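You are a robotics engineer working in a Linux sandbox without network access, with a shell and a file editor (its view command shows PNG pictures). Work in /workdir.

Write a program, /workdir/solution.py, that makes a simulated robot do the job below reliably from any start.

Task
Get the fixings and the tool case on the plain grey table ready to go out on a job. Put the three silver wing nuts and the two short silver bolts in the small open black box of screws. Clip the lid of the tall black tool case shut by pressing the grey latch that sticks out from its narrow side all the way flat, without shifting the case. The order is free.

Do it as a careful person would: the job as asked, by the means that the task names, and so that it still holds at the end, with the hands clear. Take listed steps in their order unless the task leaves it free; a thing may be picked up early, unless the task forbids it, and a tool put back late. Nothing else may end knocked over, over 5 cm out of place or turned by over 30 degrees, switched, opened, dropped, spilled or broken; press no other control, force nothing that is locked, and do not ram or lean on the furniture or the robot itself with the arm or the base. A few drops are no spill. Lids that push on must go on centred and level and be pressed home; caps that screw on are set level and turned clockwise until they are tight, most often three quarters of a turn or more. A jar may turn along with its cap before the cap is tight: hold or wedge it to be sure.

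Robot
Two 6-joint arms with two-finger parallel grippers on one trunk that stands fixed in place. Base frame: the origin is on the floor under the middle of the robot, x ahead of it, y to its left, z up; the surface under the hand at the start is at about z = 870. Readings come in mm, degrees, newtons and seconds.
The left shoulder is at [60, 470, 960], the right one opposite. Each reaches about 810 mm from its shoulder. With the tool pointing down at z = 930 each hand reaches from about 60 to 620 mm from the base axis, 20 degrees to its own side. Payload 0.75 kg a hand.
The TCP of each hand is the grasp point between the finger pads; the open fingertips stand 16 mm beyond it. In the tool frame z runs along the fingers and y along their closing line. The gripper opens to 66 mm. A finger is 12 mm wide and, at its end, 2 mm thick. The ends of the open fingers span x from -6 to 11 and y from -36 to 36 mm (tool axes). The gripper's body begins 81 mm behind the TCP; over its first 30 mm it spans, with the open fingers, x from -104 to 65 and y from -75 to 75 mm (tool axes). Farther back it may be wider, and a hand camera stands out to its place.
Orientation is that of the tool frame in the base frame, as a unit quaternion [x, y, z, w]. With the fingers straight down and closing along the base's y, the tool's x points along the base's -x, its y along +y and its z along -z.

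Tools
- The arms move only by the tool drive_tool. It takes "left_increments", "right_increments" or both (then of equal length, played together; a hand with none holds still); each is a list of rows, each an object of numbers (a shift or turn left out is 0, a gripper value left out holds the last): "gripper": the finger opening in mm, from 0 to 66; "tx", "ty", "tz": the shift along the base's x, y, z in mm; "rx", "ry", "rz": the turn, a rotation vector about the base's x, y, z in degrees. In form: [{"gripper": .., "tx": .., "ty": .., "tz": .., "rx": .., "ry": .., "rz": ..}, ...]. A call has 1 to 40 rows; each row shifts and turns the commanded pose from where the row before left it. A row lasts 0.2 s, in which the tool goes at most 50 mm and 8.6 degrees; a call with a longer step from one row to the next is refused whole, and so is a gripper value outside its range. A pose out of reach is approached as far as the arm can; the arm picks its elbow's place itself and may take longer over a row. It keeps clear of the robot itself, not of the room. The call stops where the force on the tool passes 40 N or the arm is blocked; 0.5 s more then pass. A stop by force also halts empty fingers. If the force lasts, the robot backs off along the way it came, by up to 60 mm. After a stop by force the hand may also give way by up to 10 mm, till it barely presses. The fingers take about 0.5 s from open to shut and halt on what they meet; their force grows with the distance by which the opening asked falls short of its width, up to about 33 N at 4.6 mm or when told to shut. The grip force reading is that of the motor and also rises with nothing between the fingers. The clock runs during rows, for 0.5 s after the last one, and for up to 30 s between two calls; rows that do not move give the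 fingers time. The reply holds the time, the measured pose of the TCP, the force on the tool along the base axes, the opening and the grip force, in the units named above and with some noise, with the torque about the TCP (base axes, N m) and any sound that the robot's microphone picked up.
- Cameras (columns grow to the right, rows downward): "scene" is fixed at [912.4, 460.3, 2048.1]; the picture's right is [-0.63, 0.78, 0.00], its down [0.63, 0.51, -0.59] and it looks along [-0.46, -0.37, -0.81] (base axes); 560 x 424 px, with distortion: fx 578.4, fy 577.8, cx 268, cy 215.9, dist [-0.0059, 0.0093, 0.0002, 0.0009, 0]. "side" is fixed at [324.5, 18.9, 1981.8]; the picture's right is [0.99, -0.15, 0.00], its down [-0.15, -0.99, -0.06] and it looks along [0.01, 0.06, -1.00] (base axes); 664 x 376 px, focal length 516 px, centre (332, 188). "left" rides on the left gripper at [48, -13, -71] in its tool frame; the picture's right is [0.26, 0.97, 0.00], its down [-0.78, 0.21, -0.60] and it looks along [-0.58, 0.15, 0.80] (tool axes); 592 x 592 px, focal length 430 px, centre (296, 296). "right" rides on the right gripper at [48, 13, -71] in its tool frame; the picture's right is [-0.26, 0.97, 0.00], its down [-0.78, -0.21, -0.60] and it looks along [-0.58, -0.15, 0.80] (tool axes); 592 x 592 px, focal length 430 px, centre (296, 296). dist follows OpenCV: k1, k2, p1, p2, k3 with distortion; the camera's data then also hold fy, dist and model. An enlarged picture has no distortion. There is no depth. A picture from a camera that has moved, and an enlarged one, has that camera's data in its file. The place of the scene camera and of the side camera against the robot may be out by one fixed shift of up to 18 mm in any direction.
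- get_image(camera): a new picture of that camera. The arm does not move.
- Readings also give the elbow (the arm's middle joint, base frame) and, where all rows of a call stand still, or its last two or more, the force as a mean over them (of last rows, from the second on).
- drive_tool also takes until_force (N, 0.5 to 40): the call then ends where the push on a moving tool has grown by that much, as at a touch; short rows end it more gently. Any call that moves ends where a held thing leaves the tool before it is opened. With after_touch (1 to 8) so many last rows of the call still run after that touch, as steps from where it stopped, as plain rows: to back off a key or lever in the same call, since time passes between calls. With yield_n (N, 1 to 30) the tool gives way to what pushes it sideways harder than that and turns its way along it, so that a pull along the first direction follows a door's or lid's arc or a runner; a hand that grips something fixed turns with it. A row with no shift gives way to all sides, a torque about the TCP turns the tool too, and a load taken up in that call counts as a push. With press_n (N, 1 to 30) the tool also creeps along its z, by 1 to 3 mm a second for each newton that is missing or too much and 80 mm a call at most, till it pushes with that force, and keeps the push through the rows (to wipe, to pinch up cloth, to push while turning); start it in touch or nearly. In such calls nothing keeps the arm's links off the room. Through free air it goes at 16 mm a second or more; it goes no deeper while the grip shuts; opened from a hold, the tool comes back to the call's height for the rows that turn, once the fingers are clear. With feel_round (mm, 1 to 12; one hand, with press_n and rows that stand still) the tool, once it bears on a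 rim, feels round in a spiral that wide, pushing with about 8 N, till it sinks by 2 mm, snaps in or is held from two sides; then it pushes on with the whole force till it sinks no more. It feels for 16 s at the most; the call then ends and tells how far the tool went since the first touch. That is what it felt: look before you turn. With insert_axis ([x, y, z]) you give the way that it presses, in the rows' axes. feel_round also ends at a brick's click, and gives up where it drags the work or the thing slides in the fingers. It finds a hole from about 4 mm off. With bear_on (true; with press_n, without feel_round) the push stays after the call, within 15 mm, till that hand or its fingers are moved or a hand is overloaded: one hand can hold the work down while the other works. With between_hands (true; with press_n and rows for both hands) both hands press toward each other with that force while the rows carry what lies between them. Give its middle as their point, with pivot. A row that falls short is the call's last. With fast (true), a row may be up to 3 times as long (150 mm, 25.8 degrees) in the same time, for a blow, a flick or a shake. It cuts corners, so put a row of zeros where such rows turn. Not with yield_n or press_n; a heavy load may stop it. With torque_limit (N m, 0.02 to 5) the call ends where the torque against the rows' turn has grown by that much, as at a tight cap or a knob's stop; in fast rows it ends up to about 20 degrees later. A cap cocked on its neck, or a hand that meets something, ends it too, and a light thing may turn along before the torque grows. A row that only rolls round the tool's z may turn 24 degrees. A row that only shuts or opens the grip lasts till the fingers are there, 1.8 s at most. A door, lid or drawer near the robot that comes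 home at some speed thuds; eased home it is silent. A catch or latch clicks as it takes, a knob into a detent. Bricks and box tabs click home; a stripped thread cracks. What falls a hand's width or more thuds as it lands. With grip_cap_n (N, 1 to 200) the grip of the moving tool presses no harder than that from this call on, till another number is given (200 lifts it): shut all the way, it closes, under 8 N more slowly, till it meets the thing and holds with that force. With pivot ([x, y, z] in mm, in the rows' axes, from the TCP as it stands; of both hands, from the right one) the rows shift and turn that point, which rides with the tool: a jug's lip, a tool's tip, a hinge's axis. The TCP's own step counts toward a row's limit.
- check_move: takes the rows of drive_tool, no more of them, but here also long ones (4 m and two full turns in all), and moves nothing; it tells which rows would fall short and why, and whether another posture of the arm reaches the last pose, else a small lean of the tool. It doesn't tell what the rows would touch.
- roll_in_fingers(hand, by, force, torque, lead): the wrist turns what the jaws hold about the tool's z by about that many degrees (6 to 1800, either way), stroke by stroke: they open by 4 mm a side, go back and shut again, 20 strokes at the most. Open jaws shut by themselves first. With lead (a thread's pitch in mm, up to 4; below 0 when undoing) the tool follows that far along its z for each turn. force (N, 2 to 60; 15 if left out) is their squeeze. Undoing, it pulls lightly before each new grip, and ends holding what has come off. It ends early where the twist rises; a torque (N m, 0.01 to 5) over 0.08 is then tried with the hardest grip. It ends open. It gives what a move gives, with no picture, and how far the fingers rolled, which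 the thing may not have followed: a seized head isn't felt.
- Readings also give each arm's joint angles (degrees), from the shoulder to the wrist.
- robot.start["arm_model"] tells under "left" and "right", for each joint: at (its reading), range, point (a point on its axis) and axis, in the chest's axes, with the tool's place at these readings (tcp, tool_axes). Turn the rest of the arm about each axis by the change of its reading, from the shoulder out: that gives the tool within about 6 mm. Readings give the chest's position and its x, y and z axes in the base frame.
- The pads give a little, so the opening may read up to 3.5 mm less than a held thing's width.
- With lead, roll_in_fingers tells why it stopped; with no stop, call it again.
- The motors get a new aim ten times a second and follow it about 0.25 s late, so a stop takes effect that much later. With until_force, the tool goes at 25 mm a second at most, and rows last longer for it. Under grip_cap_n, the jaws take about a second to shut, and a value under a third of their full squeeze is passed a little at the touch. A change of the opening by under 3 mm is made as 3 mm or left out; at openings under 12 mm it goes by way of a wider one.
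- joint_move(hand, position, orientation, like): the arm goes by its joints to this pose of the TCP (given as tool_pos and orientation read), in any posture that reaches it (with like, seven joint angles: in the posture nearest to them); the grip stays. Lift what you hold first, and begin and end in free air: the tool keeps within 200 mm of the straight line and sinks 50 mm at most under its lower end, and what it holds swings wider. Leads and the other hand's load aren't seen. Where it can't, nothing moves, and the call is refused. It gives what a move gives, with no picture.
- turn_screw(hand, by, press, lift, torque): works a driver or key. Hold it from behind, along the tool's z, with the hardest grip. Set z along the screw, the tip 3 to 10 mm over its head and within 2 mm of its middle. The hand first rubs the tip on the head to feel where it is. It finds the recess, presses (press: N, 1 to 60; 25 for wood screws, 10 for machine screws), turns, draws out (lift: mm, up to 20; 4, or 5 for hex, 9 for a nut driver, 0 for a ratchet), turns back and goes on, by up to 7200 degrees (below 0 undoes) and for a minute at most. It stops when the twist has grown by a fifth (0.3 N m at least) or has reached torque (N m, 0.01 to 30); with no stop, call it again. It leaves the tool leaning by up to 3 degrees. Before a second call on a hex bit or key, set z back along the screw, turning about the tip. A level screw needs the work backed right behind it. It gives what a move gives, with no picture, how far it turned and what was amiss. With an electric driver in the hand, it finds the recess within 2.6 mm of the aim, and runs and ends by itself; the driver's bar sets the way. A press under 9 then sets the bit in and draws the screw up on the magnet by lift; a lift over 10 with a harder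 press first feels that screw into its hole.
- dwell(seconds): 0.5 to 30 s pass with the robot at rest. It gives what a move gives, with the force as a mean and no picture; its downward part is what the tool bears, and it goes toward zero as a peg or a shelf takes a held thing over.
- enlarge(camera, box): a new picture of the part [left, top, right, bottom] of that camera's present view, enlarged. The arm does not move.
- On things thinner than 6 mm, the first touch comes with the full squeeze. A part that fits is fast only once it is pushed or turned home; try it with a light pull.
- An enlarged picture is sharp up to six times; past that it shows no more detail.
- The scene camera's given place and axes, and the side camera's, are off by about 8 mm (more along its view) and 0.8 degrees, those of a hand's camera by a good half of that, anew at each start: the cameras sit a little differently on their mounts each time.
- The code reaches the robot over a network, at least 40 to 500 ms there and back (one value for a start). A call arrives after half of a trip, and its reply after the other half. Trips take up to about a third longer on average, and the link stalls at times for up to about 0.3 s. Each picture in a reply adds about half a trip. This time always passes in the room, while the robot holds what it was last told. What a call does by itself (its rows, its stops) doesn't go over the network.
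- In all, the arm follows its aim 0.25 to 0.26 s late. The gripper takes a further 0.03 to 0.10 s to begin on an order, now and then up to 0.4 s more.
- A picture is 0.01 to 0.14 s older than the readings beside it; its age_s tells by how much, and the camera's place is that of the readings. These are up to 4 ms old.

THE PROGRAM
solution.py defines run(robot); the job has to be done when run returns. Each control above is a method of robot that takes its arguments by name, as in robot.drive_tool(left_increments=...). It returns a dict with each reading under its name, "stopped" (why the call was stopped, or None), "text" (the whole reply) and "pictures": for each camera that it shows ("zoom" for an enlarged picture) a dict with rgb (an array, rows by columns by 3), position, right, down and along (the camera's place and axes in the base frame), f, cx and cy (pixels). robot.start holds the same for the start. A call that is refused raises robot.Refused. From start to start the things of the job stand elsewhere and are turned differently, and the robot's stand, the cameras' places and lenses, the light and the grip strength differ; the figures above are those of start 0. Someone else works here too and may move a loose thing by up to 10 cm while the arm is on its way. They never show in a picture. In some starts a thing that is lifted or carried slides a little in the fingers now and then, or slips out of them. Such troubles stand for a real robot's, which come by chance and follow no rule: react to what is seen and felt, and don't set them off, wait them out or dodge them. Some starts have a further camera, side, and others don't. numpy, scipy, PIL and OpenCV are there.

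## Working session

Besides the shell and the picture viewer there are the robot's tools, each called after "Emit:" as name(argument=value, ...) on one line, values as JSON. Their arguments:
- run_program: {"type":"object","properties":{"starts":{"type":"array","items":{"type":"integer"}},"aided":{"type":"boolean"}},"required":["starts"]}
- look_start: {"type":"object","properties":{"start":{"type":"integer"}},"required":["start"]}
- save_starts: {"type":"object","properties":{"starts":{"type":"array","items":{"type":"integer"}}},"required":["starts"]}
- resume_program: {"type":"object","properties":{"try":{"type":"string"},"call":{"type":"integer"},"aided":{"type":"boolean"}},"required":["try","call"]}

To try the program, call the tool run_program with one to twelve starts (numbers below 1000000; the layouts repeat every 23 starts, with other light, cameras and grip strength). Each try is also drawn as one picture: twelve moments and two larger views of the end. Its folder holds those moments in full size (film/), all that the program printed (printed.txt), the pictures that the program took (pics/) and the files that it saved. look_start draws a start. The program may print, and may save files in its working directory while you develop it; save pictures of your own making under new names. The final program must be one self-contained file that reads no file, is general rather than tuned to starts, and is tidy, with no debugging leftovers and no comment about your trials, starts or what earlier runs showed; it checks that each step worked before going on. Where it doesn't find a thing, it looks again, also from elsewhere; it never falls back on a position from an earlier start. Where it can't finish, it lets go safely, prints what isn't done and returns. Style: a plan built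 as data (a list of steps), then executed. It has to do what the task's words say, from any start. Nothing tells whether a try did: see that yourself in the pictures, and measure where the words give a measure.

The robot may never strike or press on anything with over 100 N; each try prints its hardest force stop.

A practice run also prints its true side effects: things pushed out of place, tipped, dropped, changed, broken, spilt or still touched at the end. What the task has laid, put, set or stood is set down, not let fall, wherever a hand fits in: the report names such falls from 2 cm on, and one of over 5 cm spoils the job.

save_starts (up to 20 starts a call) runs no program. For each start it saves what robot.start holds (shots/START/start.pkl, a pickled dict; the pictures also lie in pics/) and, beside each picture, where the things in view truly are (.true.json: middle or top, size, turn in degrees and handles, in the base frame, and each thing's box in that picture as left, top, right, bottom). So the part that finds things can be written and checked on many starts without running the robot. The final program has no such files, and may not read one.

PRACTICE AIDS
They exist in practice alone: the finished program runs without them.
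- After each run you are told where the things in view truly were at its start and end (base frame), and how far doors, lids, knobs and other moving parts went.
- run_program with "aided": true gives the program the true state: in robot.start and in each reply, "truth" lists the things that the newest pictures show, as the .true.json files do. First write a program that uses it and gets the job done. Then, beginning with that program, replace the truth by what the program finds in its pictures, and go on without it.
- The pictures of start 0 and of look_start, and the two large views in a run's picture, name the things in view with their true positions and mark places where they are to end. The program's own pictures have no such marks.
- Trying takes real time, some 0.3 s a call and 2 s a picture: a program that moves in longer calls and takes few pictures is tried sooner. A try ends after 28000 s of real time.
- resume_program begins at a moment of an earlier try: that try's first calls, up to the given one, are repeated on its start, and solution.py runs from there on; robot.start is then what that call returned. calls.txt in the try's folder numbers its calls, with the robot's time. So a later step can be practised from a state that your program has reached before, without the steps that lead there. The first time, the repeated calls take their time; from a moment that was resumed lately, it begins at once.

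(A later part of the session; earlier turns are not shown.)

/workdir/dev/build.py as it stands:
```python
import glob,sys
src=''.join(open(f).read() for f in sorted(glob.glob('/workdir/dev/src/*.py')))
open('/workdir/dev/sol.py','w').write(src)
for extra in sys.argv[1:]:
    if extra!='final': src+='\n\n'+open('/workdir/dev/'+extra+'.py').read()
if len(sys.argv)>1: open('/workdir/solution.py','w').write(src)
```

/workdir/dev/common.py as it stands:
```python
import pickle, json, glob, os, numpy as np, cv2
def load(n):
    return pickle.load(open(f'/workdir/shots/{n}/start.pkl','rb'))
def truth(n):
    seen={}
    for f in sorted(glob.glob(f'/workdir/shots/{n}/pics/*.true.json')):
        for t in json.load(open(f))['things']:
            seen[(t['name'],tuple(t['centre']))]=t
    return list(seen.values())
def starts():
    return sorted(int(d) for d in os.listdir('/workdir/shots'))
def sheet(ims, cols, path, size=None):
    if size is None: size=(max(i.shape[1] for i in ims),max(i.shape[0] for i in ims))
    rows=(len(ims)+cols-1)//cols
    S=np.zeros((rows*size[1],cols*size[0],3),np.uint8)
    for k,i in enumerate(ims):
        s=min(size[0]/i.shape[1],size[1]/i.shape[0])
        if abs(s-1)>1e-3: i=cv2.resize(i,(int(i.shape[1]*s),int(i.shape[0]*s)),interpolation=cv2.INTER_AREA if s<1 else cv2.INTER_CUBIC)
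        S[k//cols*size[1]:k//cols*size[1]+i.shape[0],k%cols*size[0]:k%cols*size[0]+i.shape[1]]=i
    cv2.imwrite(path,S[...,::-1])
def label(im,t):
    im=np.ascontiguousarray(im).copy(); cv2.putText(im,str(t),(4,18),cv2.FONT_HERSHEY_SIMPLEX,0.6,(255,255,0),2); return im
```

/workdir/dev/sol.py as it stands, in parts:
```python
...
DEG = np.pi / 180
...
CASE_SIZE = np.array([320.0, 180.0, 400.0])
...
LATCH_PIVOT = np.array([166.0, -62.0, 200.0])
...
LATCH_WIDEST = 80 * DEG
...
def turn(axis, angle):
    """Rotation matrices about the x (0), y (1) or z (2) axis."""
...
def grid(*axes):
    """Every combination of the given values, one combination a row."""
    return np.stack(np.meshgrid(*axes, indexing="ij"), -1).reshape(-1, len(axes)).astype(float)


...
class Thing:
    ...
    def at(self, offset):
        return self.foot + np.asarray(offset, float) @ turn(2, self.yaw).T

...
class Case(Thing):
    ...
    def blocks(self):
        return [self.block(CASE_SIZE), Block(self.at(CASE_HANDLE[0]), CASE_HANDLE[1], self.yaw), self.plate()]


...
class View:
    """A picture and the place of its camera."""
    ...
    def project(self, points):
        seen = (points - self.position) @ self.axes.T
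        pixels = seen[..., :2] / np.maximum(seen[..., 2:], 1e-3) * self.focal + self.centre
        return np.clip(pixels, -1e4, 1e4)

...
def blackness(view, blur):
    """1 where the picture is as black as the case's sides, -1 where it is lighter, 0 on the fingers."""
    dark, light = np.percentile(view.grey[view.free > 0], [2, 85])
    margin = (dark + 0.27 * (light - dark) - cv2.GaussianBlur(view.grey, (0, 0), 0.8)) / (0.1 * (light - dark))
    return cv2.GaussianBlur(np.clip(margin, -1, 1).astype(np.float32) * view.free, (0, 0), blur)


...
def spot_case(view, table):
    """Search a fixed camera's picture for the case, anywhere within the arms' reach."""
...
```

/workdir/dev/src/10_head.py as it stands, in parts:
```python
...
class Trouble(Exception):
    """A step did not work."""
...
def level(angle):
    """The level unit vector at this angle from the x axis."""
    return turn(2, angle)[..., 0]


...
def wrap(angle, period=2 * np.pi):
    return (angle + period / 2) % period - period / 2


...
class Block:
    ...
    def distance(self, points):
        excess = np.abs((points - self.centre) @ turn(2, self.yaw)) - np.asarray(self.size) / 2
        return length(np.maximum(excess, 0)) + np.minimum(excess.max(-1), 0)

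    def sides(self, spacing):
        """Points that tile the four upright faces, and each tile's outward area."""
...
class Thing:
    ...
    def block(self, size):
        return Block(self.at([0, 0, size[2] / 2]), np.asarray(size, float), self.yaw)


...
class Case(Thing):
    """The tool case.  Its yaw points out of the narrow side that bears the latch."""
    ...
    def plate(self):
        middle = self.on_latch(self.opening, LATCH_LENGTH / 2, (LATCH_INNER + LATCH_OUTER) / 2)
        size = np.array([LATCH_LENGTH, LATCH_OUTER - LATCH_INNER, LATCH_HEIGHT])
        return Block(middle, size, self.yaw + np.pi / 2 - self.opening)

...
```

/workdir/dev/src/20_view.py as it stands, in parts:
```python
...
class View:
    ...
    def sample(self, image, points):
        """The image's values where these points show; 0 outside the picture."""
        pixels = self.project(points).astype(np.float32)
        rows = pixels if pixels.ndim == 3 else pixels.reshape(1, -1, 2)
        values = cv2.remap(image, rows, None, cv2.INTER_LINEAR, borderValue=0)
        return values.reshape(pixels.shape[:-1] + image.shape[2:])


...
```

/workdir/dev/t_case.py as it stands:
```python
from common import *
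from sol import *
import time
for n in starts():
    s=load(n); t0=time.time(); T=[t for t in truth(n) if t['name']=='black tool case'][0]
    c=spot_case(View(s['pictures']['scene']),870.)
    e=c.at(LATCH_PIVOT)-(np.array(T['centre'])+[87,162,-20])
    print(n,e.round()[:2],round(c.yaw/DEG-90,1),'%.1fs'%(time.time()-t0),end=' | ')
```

View /workdir/start0/pics/000_scene.png

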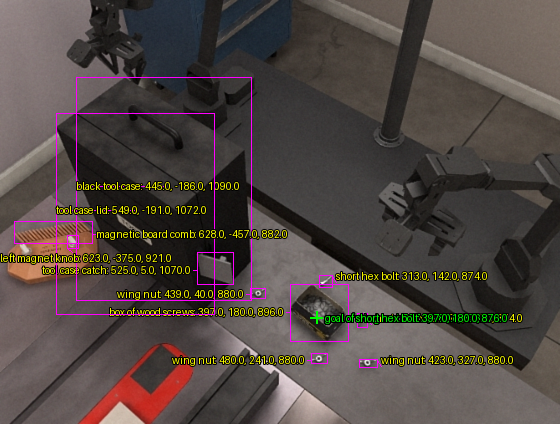

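```bash
cd /workdir/dev; cat calib0.py calib1.py; cat ../solution.py; python3 - <<'E'
from common import *
for t in truth(0): print(t)
E
```

```text
from common import *
import sys
from scipy.spatial.transform import Rotation as Rot
from scipy.optimize import least_squares
def views(run):
    L=pickle.load(open(f'/workdir/runs/{run}/log.pkl','rb')); last=L[0][2]; out=[]
    for name,k,r in L:
        if 't' in r: last=r
        if 'left' in r.get('pictures',{}):
            out.append((last,r['pictures']['left'],r.get('truth')))
    return out
def proj(p,X,dR=np.eye(3),dt=0):
    M=np.array([p['right'],p['down'],p['along']])@dR.T
    c=(np.atleast_2d(X)-p['position']-dt)@M.T
    return c[:,:2]/c[:,2:]*p['f']+[p['cx'],p['cy']]
if __name__=='__main__':
  for run in ['004_start0','004_start1','004_start8']:
    V=views(run); print(run)
    for i,(r,p,T) in enumerate(V[4:22]):
        TT=[t for t in T if t['name'] in('wing nut','short hex bolt') and 'box' in t and min(t['box'][:2])>0 and max(t['box'][2:])<591]
        if len(TT)<3: continue
        X=np.array([t['centre'] for t in TT]); b=np.array([t['box'] for t in TT],float); u=(b[:,:2]+b[:,2:])/2
        s=least_squares(lambda w:(proj(p,X,Rot.from_rotvec(w[:3]).as_matrix(),w[3:])-u).ravel(),np.zeros(6))
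        R=Rot.from_quat(r['left_orientation']).as_matrix(); dR=Rot.from_rotvec(s.x[:3]).as_matrix()
        tcp=np.array(r['left_tool_pos']); dt=p['position']+s.x[3:]+dR@(tcp-p['position'])-tcp
        print(i,len(TT),'rot tool',np.round(np.degrees(R.T@s.x[:3]),1),'base',np.round(np.degrees(s.x[:3]),1),'dtcp',np.round(dt,1),'res %.1f'%np.abs(s.fun).max(),'raw',np.round((proj(p,X)-u).mean(0)))
from calib0 import *
from scipy import ndimage as ni
def holes(p,X):
    g=cv2.cvtColor(p['rgb'],cv2.COLOR_RGB2GRAY).astype(np.float32); out=[]
    for k,x in enumerate(X):
        d=(x-p['position'])@p['along']
        if d<30: continue
        u=proj(p,x)[0]; s=p['f']/d
        if not(10<u[0]<582 and 10<u[1]<582): continue
        # warp patch to plane
        n=120; px=0.5
        gx,gy=np.meshgrid((np.arange(n)-n/2)*px,(np.arange(n)-n/2)*px)
        P=np.stack([gx+x[0],gy+x[1],np.full_like(gx,x[2])],-1).reshape(-1,3)
        U=proj(p,P).reshape(n,n,2).astype(np.float32)
        W=cv2.remap(g,U[...,0],U[...,1],cv2.INTER_CUBIC,borderMode=cv2.BORDER_REPLICATE)
        r=np.hypot(*np.meshgrid(np.arange(-16,17)*px,np.arange(-16,17)*px))
        T=ni.gaussian_filter(np.where(r<3.3,-1,np.where(r<5.8,1,-0.2)).astype(np.float32),1)
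        C=cv2.matchTemplate(W,T,cv2.TM_CCOEFF_NORMED); j,i=np.unravel_index(C.argmax(),C.shape)
        if C.max()<0.65 or not(0<i<C.shape[1]-1 and 0<j<C.shape[0]-1): continue
        di=0.5*(C[j,i-1]-C[j,i+1])/(C[j,i-1]-2*C[j,i]+C[j,i+1]); dj=0.5*(C[j-1,i]-C[j+1,i])/(C[j-1,i]-2*C[j,i]+C[j+1,i])
        out.append((k,proj(p,x+[(i+di+16-n/2)*px,(j+dj+16-n/2)*px,0])[0]))
    return out
def fk(m,q):
    R=np.eye(3); t=np.zeros(3); ax=[];pt=[]
    for a,pp,q0,qq in zip(m['axis'],m['point'],m['at'],q):
        a=np.array(a); pp=np.array(pp)+[0,0,960]
        ax.append(R@a); pt.append(R@pp+t)
        Rj=Rot.from_rotvec(a*np.radians(qq-q0)).as_matrix(); t=R@(pp-Rj@pp)+t; R=R@Rj
    return R@(np.array(m['tcp'])+[0,0,960])+t,R@np.array(m['tool_axes']).T,np.array(ax),np.array(pt)
J=[0,1,3,4,5,6]
def data(run):
    n=int(run.split('start')[1]); V=views(run); m=V[0][0]['arm_model']['left']
    X=np.array([t['centre'] for t in truth(n) if t['name']=='wing nut']); D=[]
    for r,p,T in V:
        h=holes(p,X)
        tcp,R,ax,pt=fk(m,r['left_joint angles'])
        # gravity torques
        mass=[(0.8,(pt[1]+pt[3])/2,1),(0.7,(pt[3]+pt[5])/2,3),(0.9,tcp-R[:,2]*110-R[:,0]*25,6)]
        tau=np.array([sum(np.cross(c-pt[j],[0,0,-9.81e-3*mm])@ax[j] for mm,c,k in mass if k>=j) for j in J])
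        if h: D.append(dict(p=p,r=r,h=h,ax=ax[J],pt=pt[J],tau=tau,R=Rot.from_quat(r['left_orientation']).as_matrix(),tcp=np.array(r['left_tool_pos']),fk=tcp))
    return X,D
if __name__=='__main__':
  np.set_printoptions(precision=2,suppress=True,linewidth=160)
  for run in ['004_start0','004_start1','004_start8']:
    X,D=data(run); print(run,len(D),sum(len(d['h']) for d in D),'fk err',np.abs([d['fk']-d['tcp'] for d in D]).max(0))
    for mode in ['mount','off','off+mount','off+mount+grav']:
        def pose(w,d):
            dq=np.radians(w[:6]*('off' in mode)+w[12:18]*d['tau']*('grav' in mode))
            rv=dq@d['ax']; dt=(np.cross(d['ax'],d['p']['position']-d['pt'])*dq[:,None]).sum(0)
            dtcp=(np.cross(d['ax'],d['tcp']-d['pt'])*dq[:,None]).sum(0)
            if 'mount' in mode: rv=rv+d['R']@np.radians(w[6:9]); dt=dt+d['R']@w[9:12]
            return rv,dt,dtcp
        def res(w):
            o=[]
            for d in D:
                rv,dt,_=pose(w,d); dR=Rot.from_rotvec(rv).as_matrix()
                for k,u in d['h']: o.append(proj(d['p'],X[k]+[0,0,w[18]],dR,dt)[0]-u)
            return np.r_[np.ravel(o),w*0.05]
        s=least_squares(res,np.zeros(19),loss='soft_l1')
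        e=s.fun[:-19]
        print('  ',mode,'med %.2f p90 %.2f'%(np.median(abs(e)),np.percentile(abs(e),90)),'off',s.x[:6],'mount',s.x[6:12],'grav',s.x[12:18],s.x[18:])
    A=np.array([pose(s.x,d)[2] for d in D]); print('   dtcp',A.mean(0),A.std(0))
import numpy as np, pickle, time, os
from scipy.spatial.transform import Rotation as Rot
LOG=[]
OUT=open('dbg.txt','w')
def say(*a): print(*a,file=OUT,flush=True)
def call(robot,name,quiet=False,**k):
    r=getattr(robot,name)(**k)
    LOG.append((name,k,r))
    if not quiet and 't' in r:
        extra=[l for l in r['text'].split('\n') if not l.startswith(('t:','left_','right_','chest','left joints','right joints','truth'))]
        say(len(LOG)-1,name,'t',r.get('t'),'pos',r.get('left_tool_pos'),'F',r.get('left_wrist_force'),'w',r.get('left_gripper_width'),r.get('left_gripper_force'),extra)
    return r
def frame(heading,tilt):
    h,t=np.radians([heading,tilt]); d=np.array([np.cos(h),np.sin(h),0]); up=np.array([0,0,1.])
    z=np.sin(t)*d-np.cos(t)*up; y=np.cross(up,d)
    return np.column_stack([np.cross(y,z),y,z])
class Hand:
    def __init__(s,robot,side='left'):
        s.robot=robot; s.side=side; s.read(robot.start); s.cp=s.p.copy(); s.cR=s.R.copy()
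    def read(s,r):
        s.r=r; s.p=np.array(r[s.side+'_tool_pos']); s.R=Rot.from_quat(r[s.side+'_orientation']).as_matrix(); s.F=np.array(r[s.side+'_wrist_force'])
    def rows(s,p,R,step=40,turn=8):
        d=np.array(p)-s.cp; w=Rot.from_matrix(R@s.cR.T).as_rotvec(degrees=True)
        n=int(max(1,np.ceil(np.linalg.norm(d)/step),np.ceil(np.linalg.norm(w)/turn)))
        s.cp=np.array(p,float); s.cR=R
        return [dict(zip(('tx','ty','tz','rx','ry','rz'),map(float,np.r_[d,w]/n))) for _ in range(n)]
    def drive(s,rows,**k):
        r=call(s.robot,'drive_tool',**{s.side+'_increments':rows},**k); s.read(r)
        if r['stopped']: s.cp=s.p.copy()
        return r
    def go(s,p,R=None,step=40,grip=None,**k):
        rows=s.rows(p,s.cR if R is None else R,step)
        if grip is not None: rows[0]['gripper']=grip
        return s.drive(rows,**k)
def thing(r,name): return [t for t in r['truth'] if t['name']==name]
def save(): pickle.dump(LOG,open('log.pkl','wb'))
def fk(m,q):
    R=np.eye(3); t=np.zeros(3); ax=[];pt=[]
    for a,pp,q0,qq in zip(m['axis'],m['point'],m['at'],q):
        a=np.array(a); pp=np.array(pp)+[0,0,960]
        ax.append(R@a); pt.append(R@pp+t)
        Rj=Rot.from_rotvec(a*np.radians(qq-q0)).as_matrix(); t=R@(pp-Rj@pp)+t; R=R@Rj
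    return R@(np.array(m['tcp'])+[0,0,960])+t,R@np.array(m['tool_axes']).T,np.array(ax),np.array(pt)
J=[0,1,3,4,5,6]

def ik(m,p,R,q):
    q=np.array(q,float)
    for _ in range(20):
        t,Rr,ax,pt=fk(m,q); e=np.r_[p-t,200*Rot.from_matrix(R@Rr.T).as_rotvec()]
        Jm=np.vstack([np.cross(ax,t-pt).T,200*ax.T])[:,J]; q[J]+=np.degrees(np.linalg.solve(Jm.T@Jm+1*np.eye(6),Jm.T@e))
    return q

def run(robot):
    LOG.append(('start',{},robot.start))
    H=Hand(robot); m=robot.start['arm_model']['left']; rng=np.random.default_rng(0)
    for p,h,t in [((300,330,1000),0,0),((350,200,960),-60,0),((480,220,990),-30,10),((480,120,1000),-50,35),((500,130,1080),-68,70),((330,130,980),20,15),((560,300,980),-80,20)]:
        R=frame(h,t); H.go(p,R); q0=ik(m,np.array(p,float),R,H.r['left_joint angles']); q=q0.copy()
        for i in range(9):
            s=np.where(abs(q-q0)[J]>3,-np.sign(q-q0)[J],rng.choice([-1,1],6)); q[J]+=s*np.array([2.5,3.5,3.5,4,4,4])
            pp,RR,_,_=fk(m,q); H.go(pp,RR,step=15 if i%2 else 40)
    save()
{'name': 'wing nut', 'centre': [480.0, 241.0, 880.0], 'size': [38.0, 12.0, 19.0], 'yaw': 153.0, 'tilt': 0, 'foot_top_z': [870.0, 889.0], 'box': [380, 96, 396, 105]}
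{'name': 'box of wood screws', 'centre': [397.0, 180.0, 896.0], 'size': [112.0, 72.0, 52.0], 'yaw': -94.0, 'tilt': 0, 'foot_top_z': [870.0, 922.0], 'box': [336, 106, 372, 160]}
{'name': 'wing nut', 'centre': [423.0, 327.0, 880.0], 'size': [38.0, 12.0, 19.0], 'yaw': -45.0, 'tilt': 0, 'foot_top_z': [870.0, 889.0], 'box': [348, 59, 363, 70]}
{'name': 'wing nut', 'centre': [439.0, 40.0, 880.0], 'size': [38.0, 12.0, 19.0], 'yaw': 153.0, 'tilt': 0, 'foot_top_z': [870.0, 889.0], 'box': [376, 191, 392, 198]}
{'name': 'short hex bolt', 'centre': [347.0, 262.0, 874.0], 'size': [13.0, 11.0, 34.0], 'yaw': -90.0, 'tilt': 95, 'foot_top_z': [865.0, 884.0], 'box': [317, 97, 333, 105]}
{'name': 'short hex bolt', 'centre': [313.0, 142.0, 874.0], 'size': [13.0, 11.0, 34.0], 'yaw': -90.0, 'tilt': 95, 'foot_top_z': [865.0, 884.0], 'box': [311, 154, 327, 160]}
{'name': 'tool case catch', 'centre': [525.0, 5.0, 1070.0], 'handles': [[516.0, 35.0, 1070.0]], 'moves': 'turns', 'axis': [0.0, 0.0, -1.0], 'pivot': [532.0, -24.0, 1070.0], 'now': 70.0, 'shut_open': [0.0, 80.0], 'box': [432, 182, 461, 220]}
{'name': 'black tool case', 'centre': [445.0, -186.0, 1090.0], 'size': [328.0, 130.0, 441.0], 'yaw': 90.0, 'tilt': 0, 'foot_top_z': [870.0, 1311.0], 'handles': [[450.0, -190.0, 1300.0]], 'box': [362, 219, 498, 376]}
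{'name': 'tool case lid', 'centre': [549.0, -191.0, 1072.0], 'moves': 'turns', 'axis': [0.0, 0.0, -1.0], 'pivot': [511.0, -353.0, 1070.0], 'now': 0.0, 'shut_open': [0.0, 170.0], 'box': [423, 215, 535, 376]}
{'name': 'left magnet knob', 'centre': [623.0, -375.0, 921.0], 'handles': [[623.0, -375.0, 925.0]], 'moves': 'turns', 'axis': [0.0, 0.0, -1.0], 'pivot': [623.0, -375.0, 911.0], 'now': 0.0, 'shut_open': [0.0, 180.0]}
{'name': 'magnetic board comb', 'centre': [628.0, -457.0, 882.0], 'moves': 'slides', 'axis': [1.0, -0.08, 0.0], 'now': 0.0, 'shut_open': [0.0, 9.0]}
```

```bash
cd /workdir/dev; python3 - <<'E'
from common import *
ims=[label(load(n)['pictures']['scene']['rgb'],n) for n in [3,25,4,7,10,12,18,13,21]]
sheet(ims,3,'/workdir/view/a.png')
E
```

```text
(no output)
```

View /workdir/view/a.png

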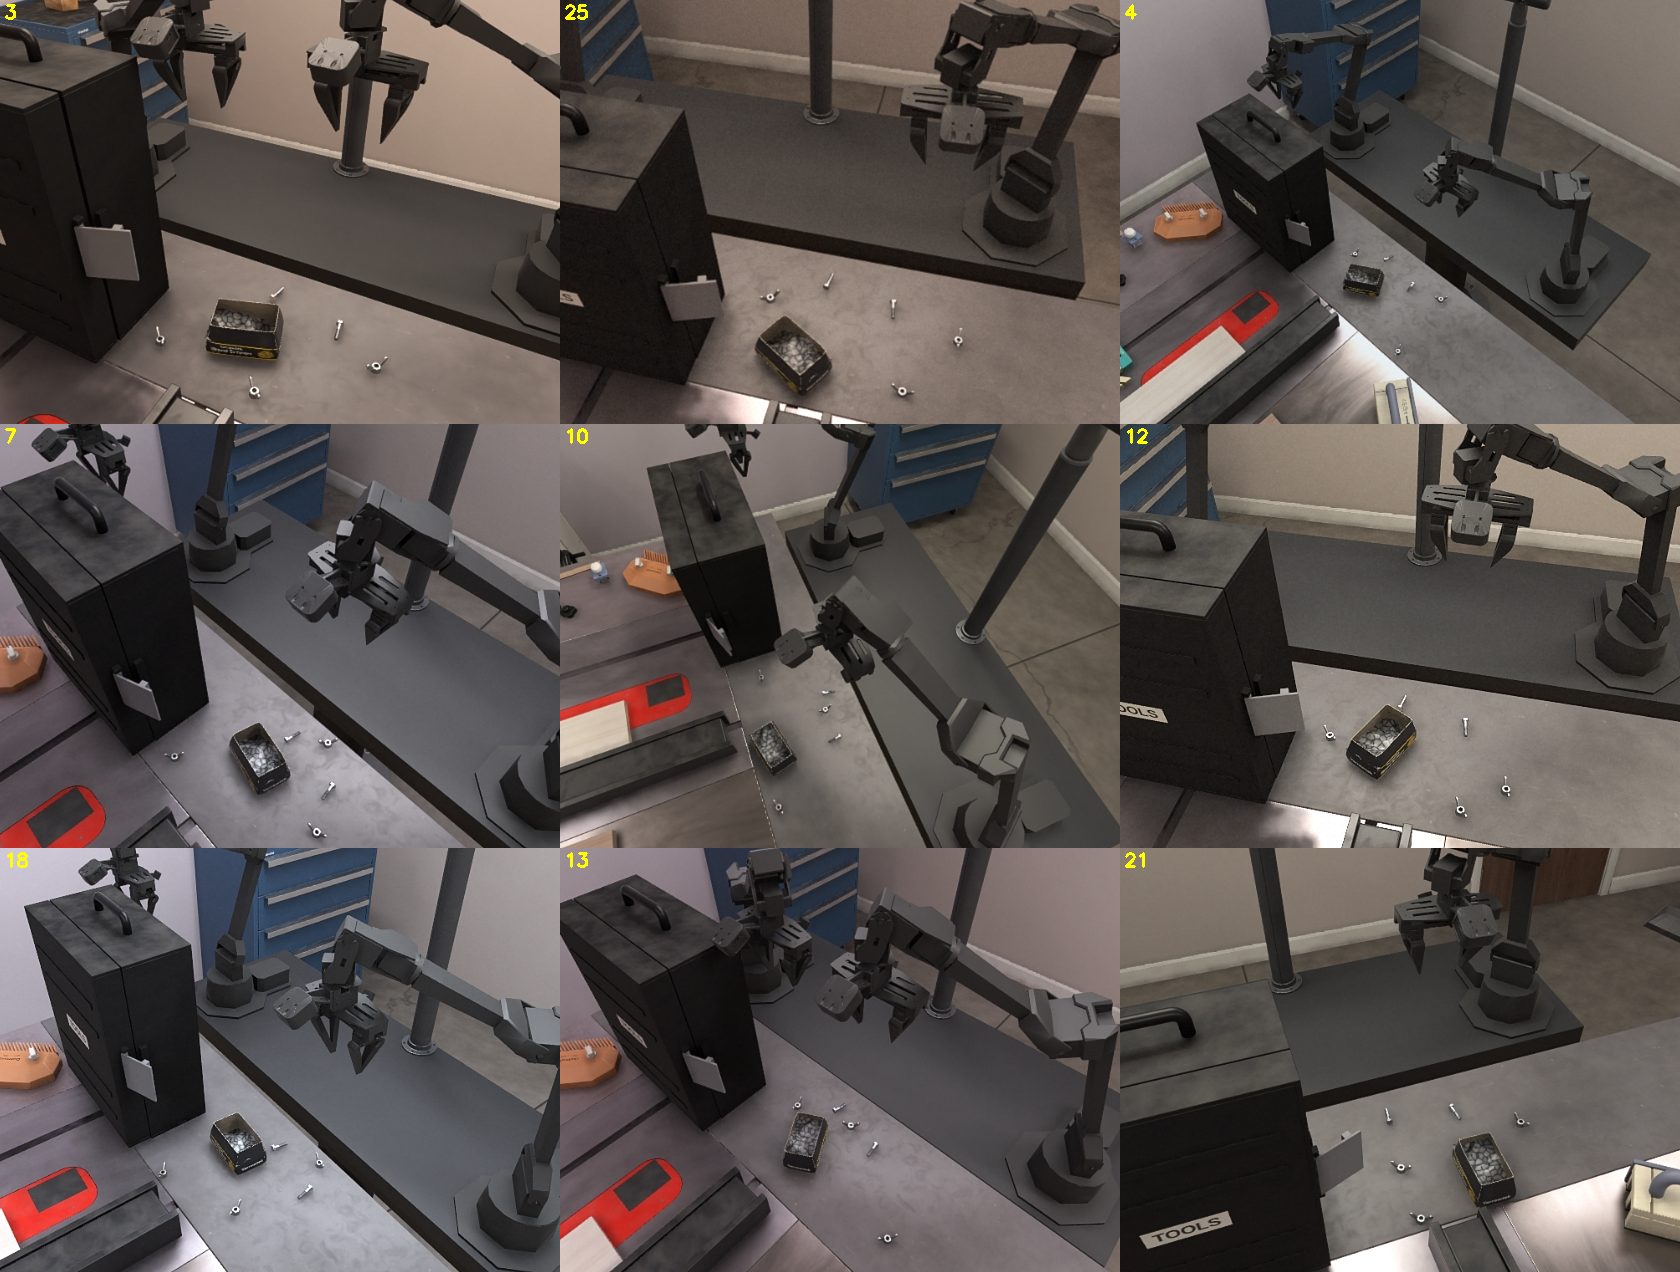

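```bash
cd /workdir/dev; python3 build.py; cat > draw.py <<'E'
from common import *
from sol import *
def draw_block(im,view,b,col=(0,255,0)):
    c=grid([-.5,.5],[-.5,.5],[-.5,.5]); P=b.centre+(c*b.size)@turn(2,b.yaw).T
    for i in range(8):
        for j in range(i):
            if np.abs(c[i]-c[j]).sum()==1:
                L=P[i]+np.linspace(0,1,20)[:,None]*(P[j]-P[i]); L=L[(L-view.position)@view.axes[2]>20]
                if len(L)>1: cv2.polylines(im,[np.round(view.project(L)*8).astype(np.int32)],False,col,1,cv2.LINE_AA,3)
    return im
def draw_case(im,view,c,col=(0,255,0)):
    for b in c.blocks(): draw_block(im,view,b,col)
    return im
E
python3 - <<'E'
from draw import *
ims=[]
for n in [3,25,12,21]:
    s=load(n); v=View(s['pictures']['scene']); c=spot_case(v,870.); print(n,c,[t['centre'] for t in truth(n) if t['name']=='black tool case'])
    ims.append(draw_case(v.rgb.copy(),v,c)); ims.append(np.repeat((blackness(v,3.0)*127+128).astype(np.uint8)[...,None],3,2))
    v=View(s['pictures']['side']); ims.append(v.rgb)
sheet(ims,3,'/workdir/view/a.png',(560,424))
E
```

```text
3 Case(foot=array([ 528.27846797, -261.62992461,  870.        ]), yaw=np.float64(2.8274349936984096), opening=np.float64(2.2469921812530944)) [[445.0, -286.0, 1090.0]]
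25 Case(foot=array([ 424.04234124, -147.94840159,  870.        ]), yaw=np.float64(-2.8311872477306754), opening=np.float64(1.7783914588606382)) [[445.0, -186.0, 1090.0]]
12 Case(foot=array([ 478.9102433 , -283.55399611,  870.        ]), yaw=np.float64(1.597979257079748), opening=np.float64(1.7170657132066727)) [[445.0, -286.0, 1090.0]]
21 Case(foot=array([ 483.28260873, -243.79227427,  870.        ]), yaw=np.float64(1.567273176523272), opening=np.float64(1.5010727850992442)) [[445.0, -236.0, 1090.0]]
```

View /workdir/view/a.png

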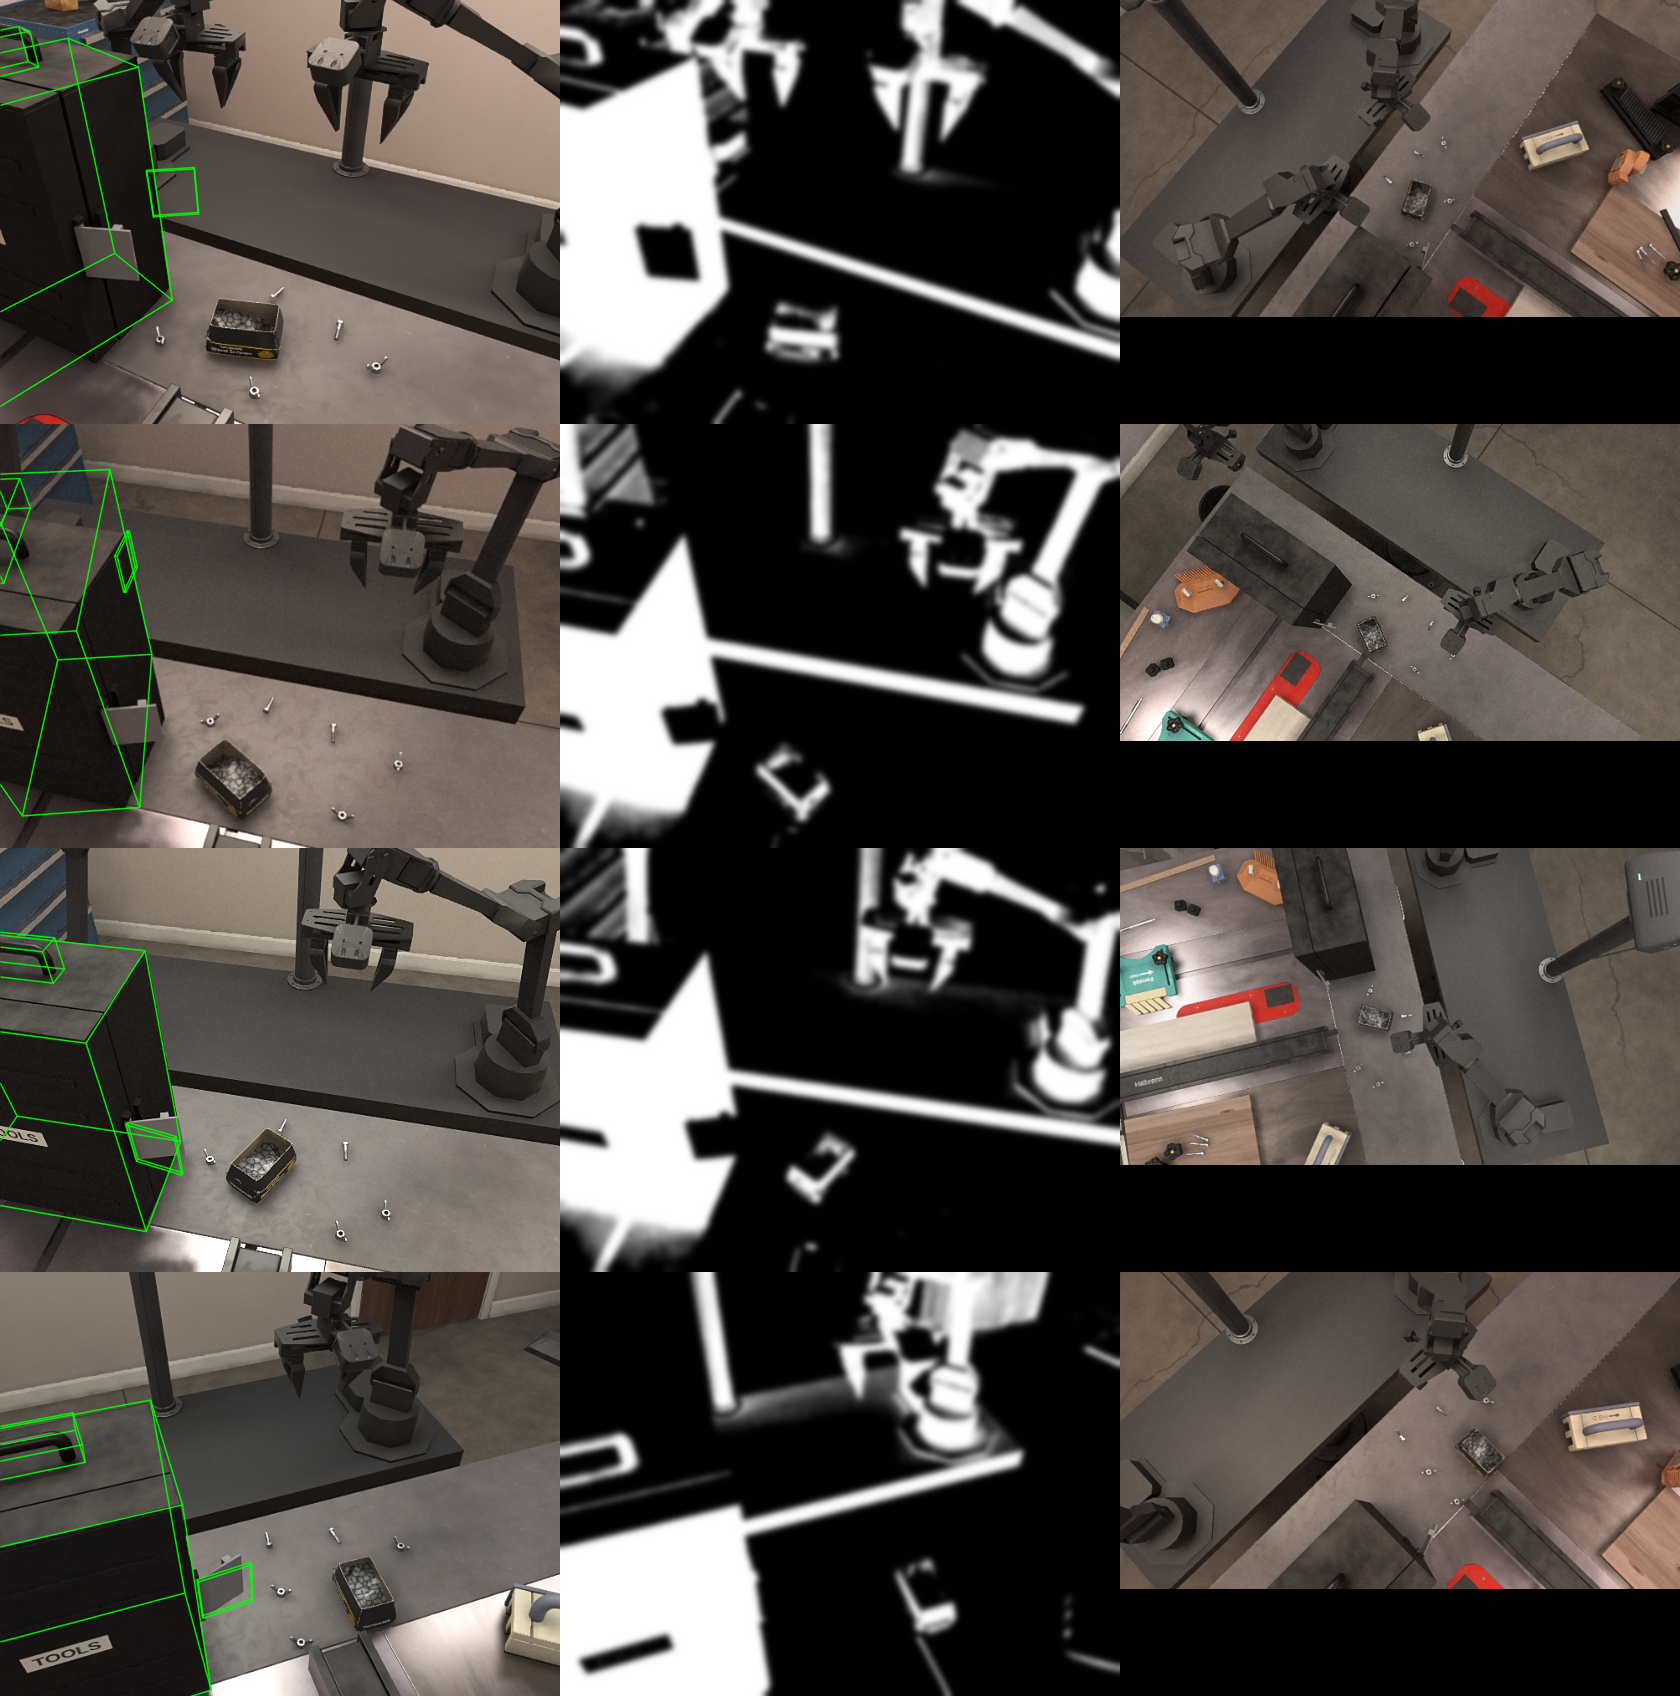

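```bash
cd /workdir/dev; cat > src/50_case.py <<'E'


# ---------------------------------------------------------------- finding the case

def blackness(view, blur):
    """1 where the picture is as black as the case's sides, -1 where it is lighter, 0 on the fingers."""
    dark, light = np.percentile(view.grey[view.free > 0], [2, 85])
    margin = (dark + 0.2 * (light - dark) - cv2.GaussianBlur(view.grey, (0, 0), 0.8)) / (0.08 * (light - dark))
    return cv2.GaussianBlur(np.clip(margin, -1, 1).astype(np.float32) * view.free, (0, 0), blur)


def cover(view, image, points, areas):
    """The sum of the image over the pixels that tiles facing the camera would cover."""
    sight = view.position - points
    facing = np.maximum((sight * areas).sum(-1), 0)
    depth = np.maximum(-sight @ view.axes[2], 20.0)
    return (view.sample(image, points) * facing * view.focal[0] ** 2 / depth ** 3).sum(-1)


def case_fit(case, views, images, spacing):
    """How black the pictures are where the case's sides would show, the grey latch left out."""
    body = case.block(CASE_SIZE)
    sides, (plate, areas) = body.sides(spacing), case.plate().sides(spacing / 2.5)
    outward, score = level(case.yaw), 0.0
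    for view, image in zip(views, images):
        sight = plate - view.position
        onward = (CASE_SIZE[0] / 2 - (plate - case.foot) @ outward) / np.minimum(sight @ outward, -1.0)
        hides = np.clip(1 - body.distance(plate + onward[:, None] * sight) / 2, 0, 1)
        score += cover(view, image, *sides) - cover(view, image, plate, areas * hides[:, None])
    return score


def refine_case(case, views, stages=((6.0, 10.0, 12.0), (2.0, 5.0, 3.0))):
    """The best fit near this one, and its score.  A stage holds the blur, the tiles' size and the first step."""
    def moved(step):
        yaw = case.yaw + step[2] / 150
        foot = case.at([LATCH_PIVOT[0] + step[0], step[1], 0]) - LATCH_PIVOT[0] * level(yaw)
        return Case(foot, yaw, np.clip(case.opening + step[3] / 50, -5 * DEG, LATCH_WIDEST))

    for blur, spacing, reach in stages:
        images = [blackness(view, blur) for view in views]
        case = max((Case(case.foot, case.yaw, angle) for angle in np.arange(2, 80, 12) * DEG),
                   key=lambda tried: case_fit(tried, views, images, spacing))
        best = optimize.minimize(lambda step: -case_fit(moved(step), views, images, spacing),
                                 np.zeros(4), method="Nelder-Mead",
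                                 options=dict(initial_simplex=reach * np.eye(5, 4, -1), xatol=reach / 20, fatol=10))
        case = moved(best.x)
    return case, -best.fun


def spot_case(views, table):
    """Search the pictures for the case, anywhere within the arms' reach."""
    images = [blackness(view, 3.0) for view in views]
    feet = grid(np.arange(250, 800, 25), np.arange(-600, 601, 25), [table])
    seeds = []
    for yaw in np.arange(0, 180, 10) * DEG:
        points, areas = Case(np.zeros(3), yaw).block(CASE_SIZE).sides(35.0)
        scores = sum(cover(view, image, feet[:, None] + points, areas) for view, image in zip(views, images))
        foot = feet[scores.argmax()]
        seeds.append((scores.max(), Case(foot, wrap(yaw + np.pi * (level(yaw) @ foot > 0)))))
    seeds = [max(seeds[first:first + 6], key=lambda seed: seed[0])[1] for first in (0, 6, 12)]
    case, score = max((refine_case(seed, views, [(3.0, 10.0, 12.0)]) for seed in seeds), key=lambda fit: fit[1])
    if score < 0.01 * images[0].size:
        raise Trouble("the tool case was not seen")
    return case
E
sed -i "s/spot_case(View(s\['pictures'\]\['scene'\]),870.)/spot_case([View(s['pictures']['scene'])],870.)/" t_case.py; python3 build.py; python3 t_case.py; python3 -c "
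from common import *
m=load(0)['arm_model']['left']; print(m['range'])"
```

```text
0 [6. 7.] -0.9 0.8s | 1 [-8. 35.] 1.6 0.7s | 2 [12. 11.] -1.7 0.7s | 3 [  9. -17.] -1.1 0.7s | 4 [22. 32.] -2.1 0.7s | 5 [13.  2.] -2.7 0.8s | 6 [ 7. -3.] 0.4 0.7s | 7 [24. 36.] -1.4 0.7s | 8 [10. -5.] -1.0 0.8s | 9 [-1. -1.] -2.6 1.2s | 10 [ 18. -12.] 1.3 0.8s | 11 [7. 8.] 0.7 0.8s | 12 [6. 5.] -0.0 0.8s | 13 [ 2. 10.] -1.2 0.8s | 14 [12. 10.] -0.7 0.8s | 15 [ 10. -16.] 0.3 0.8s | 16 [-3.  6.] -0.1 0.8s | 17 [8. 2.] -1.4 0.8s | 18 [-12. -15.] -0.4 0.8s | 19 [ 5. 14.] 1.1 0.8s | 20 [  9. -13.] -0.6 0.7s | 21 [14. -4.] -0.2 0.8s | 22 [17. 18.] -3.2 0.8s | 23 [ 2. 31.] -2.8 0.8s | 24 [ 8. 12.] 0.2 0.8s | 25 [ 2. -1.] 0.4 0.7s | 26 [ -5. -26.] -0.5 0.8s | 27 [  2. -19.] -1.8 0.8s | 28 [10. -5.] 0.3 0.8s | 29 [ 3. -8.] -0.7 0.7s | 30 [19. 12.] -1.7 0.9s | 31 [-1.  2.] -0.5 0.8s | [[-175.0, 175.0], [-104.0, 70.0], [0.0, 0.0], [2.0, 178.0], [-175.0, 175.0], [-105.0, 126.0], [-175.0, 175.0]]
```

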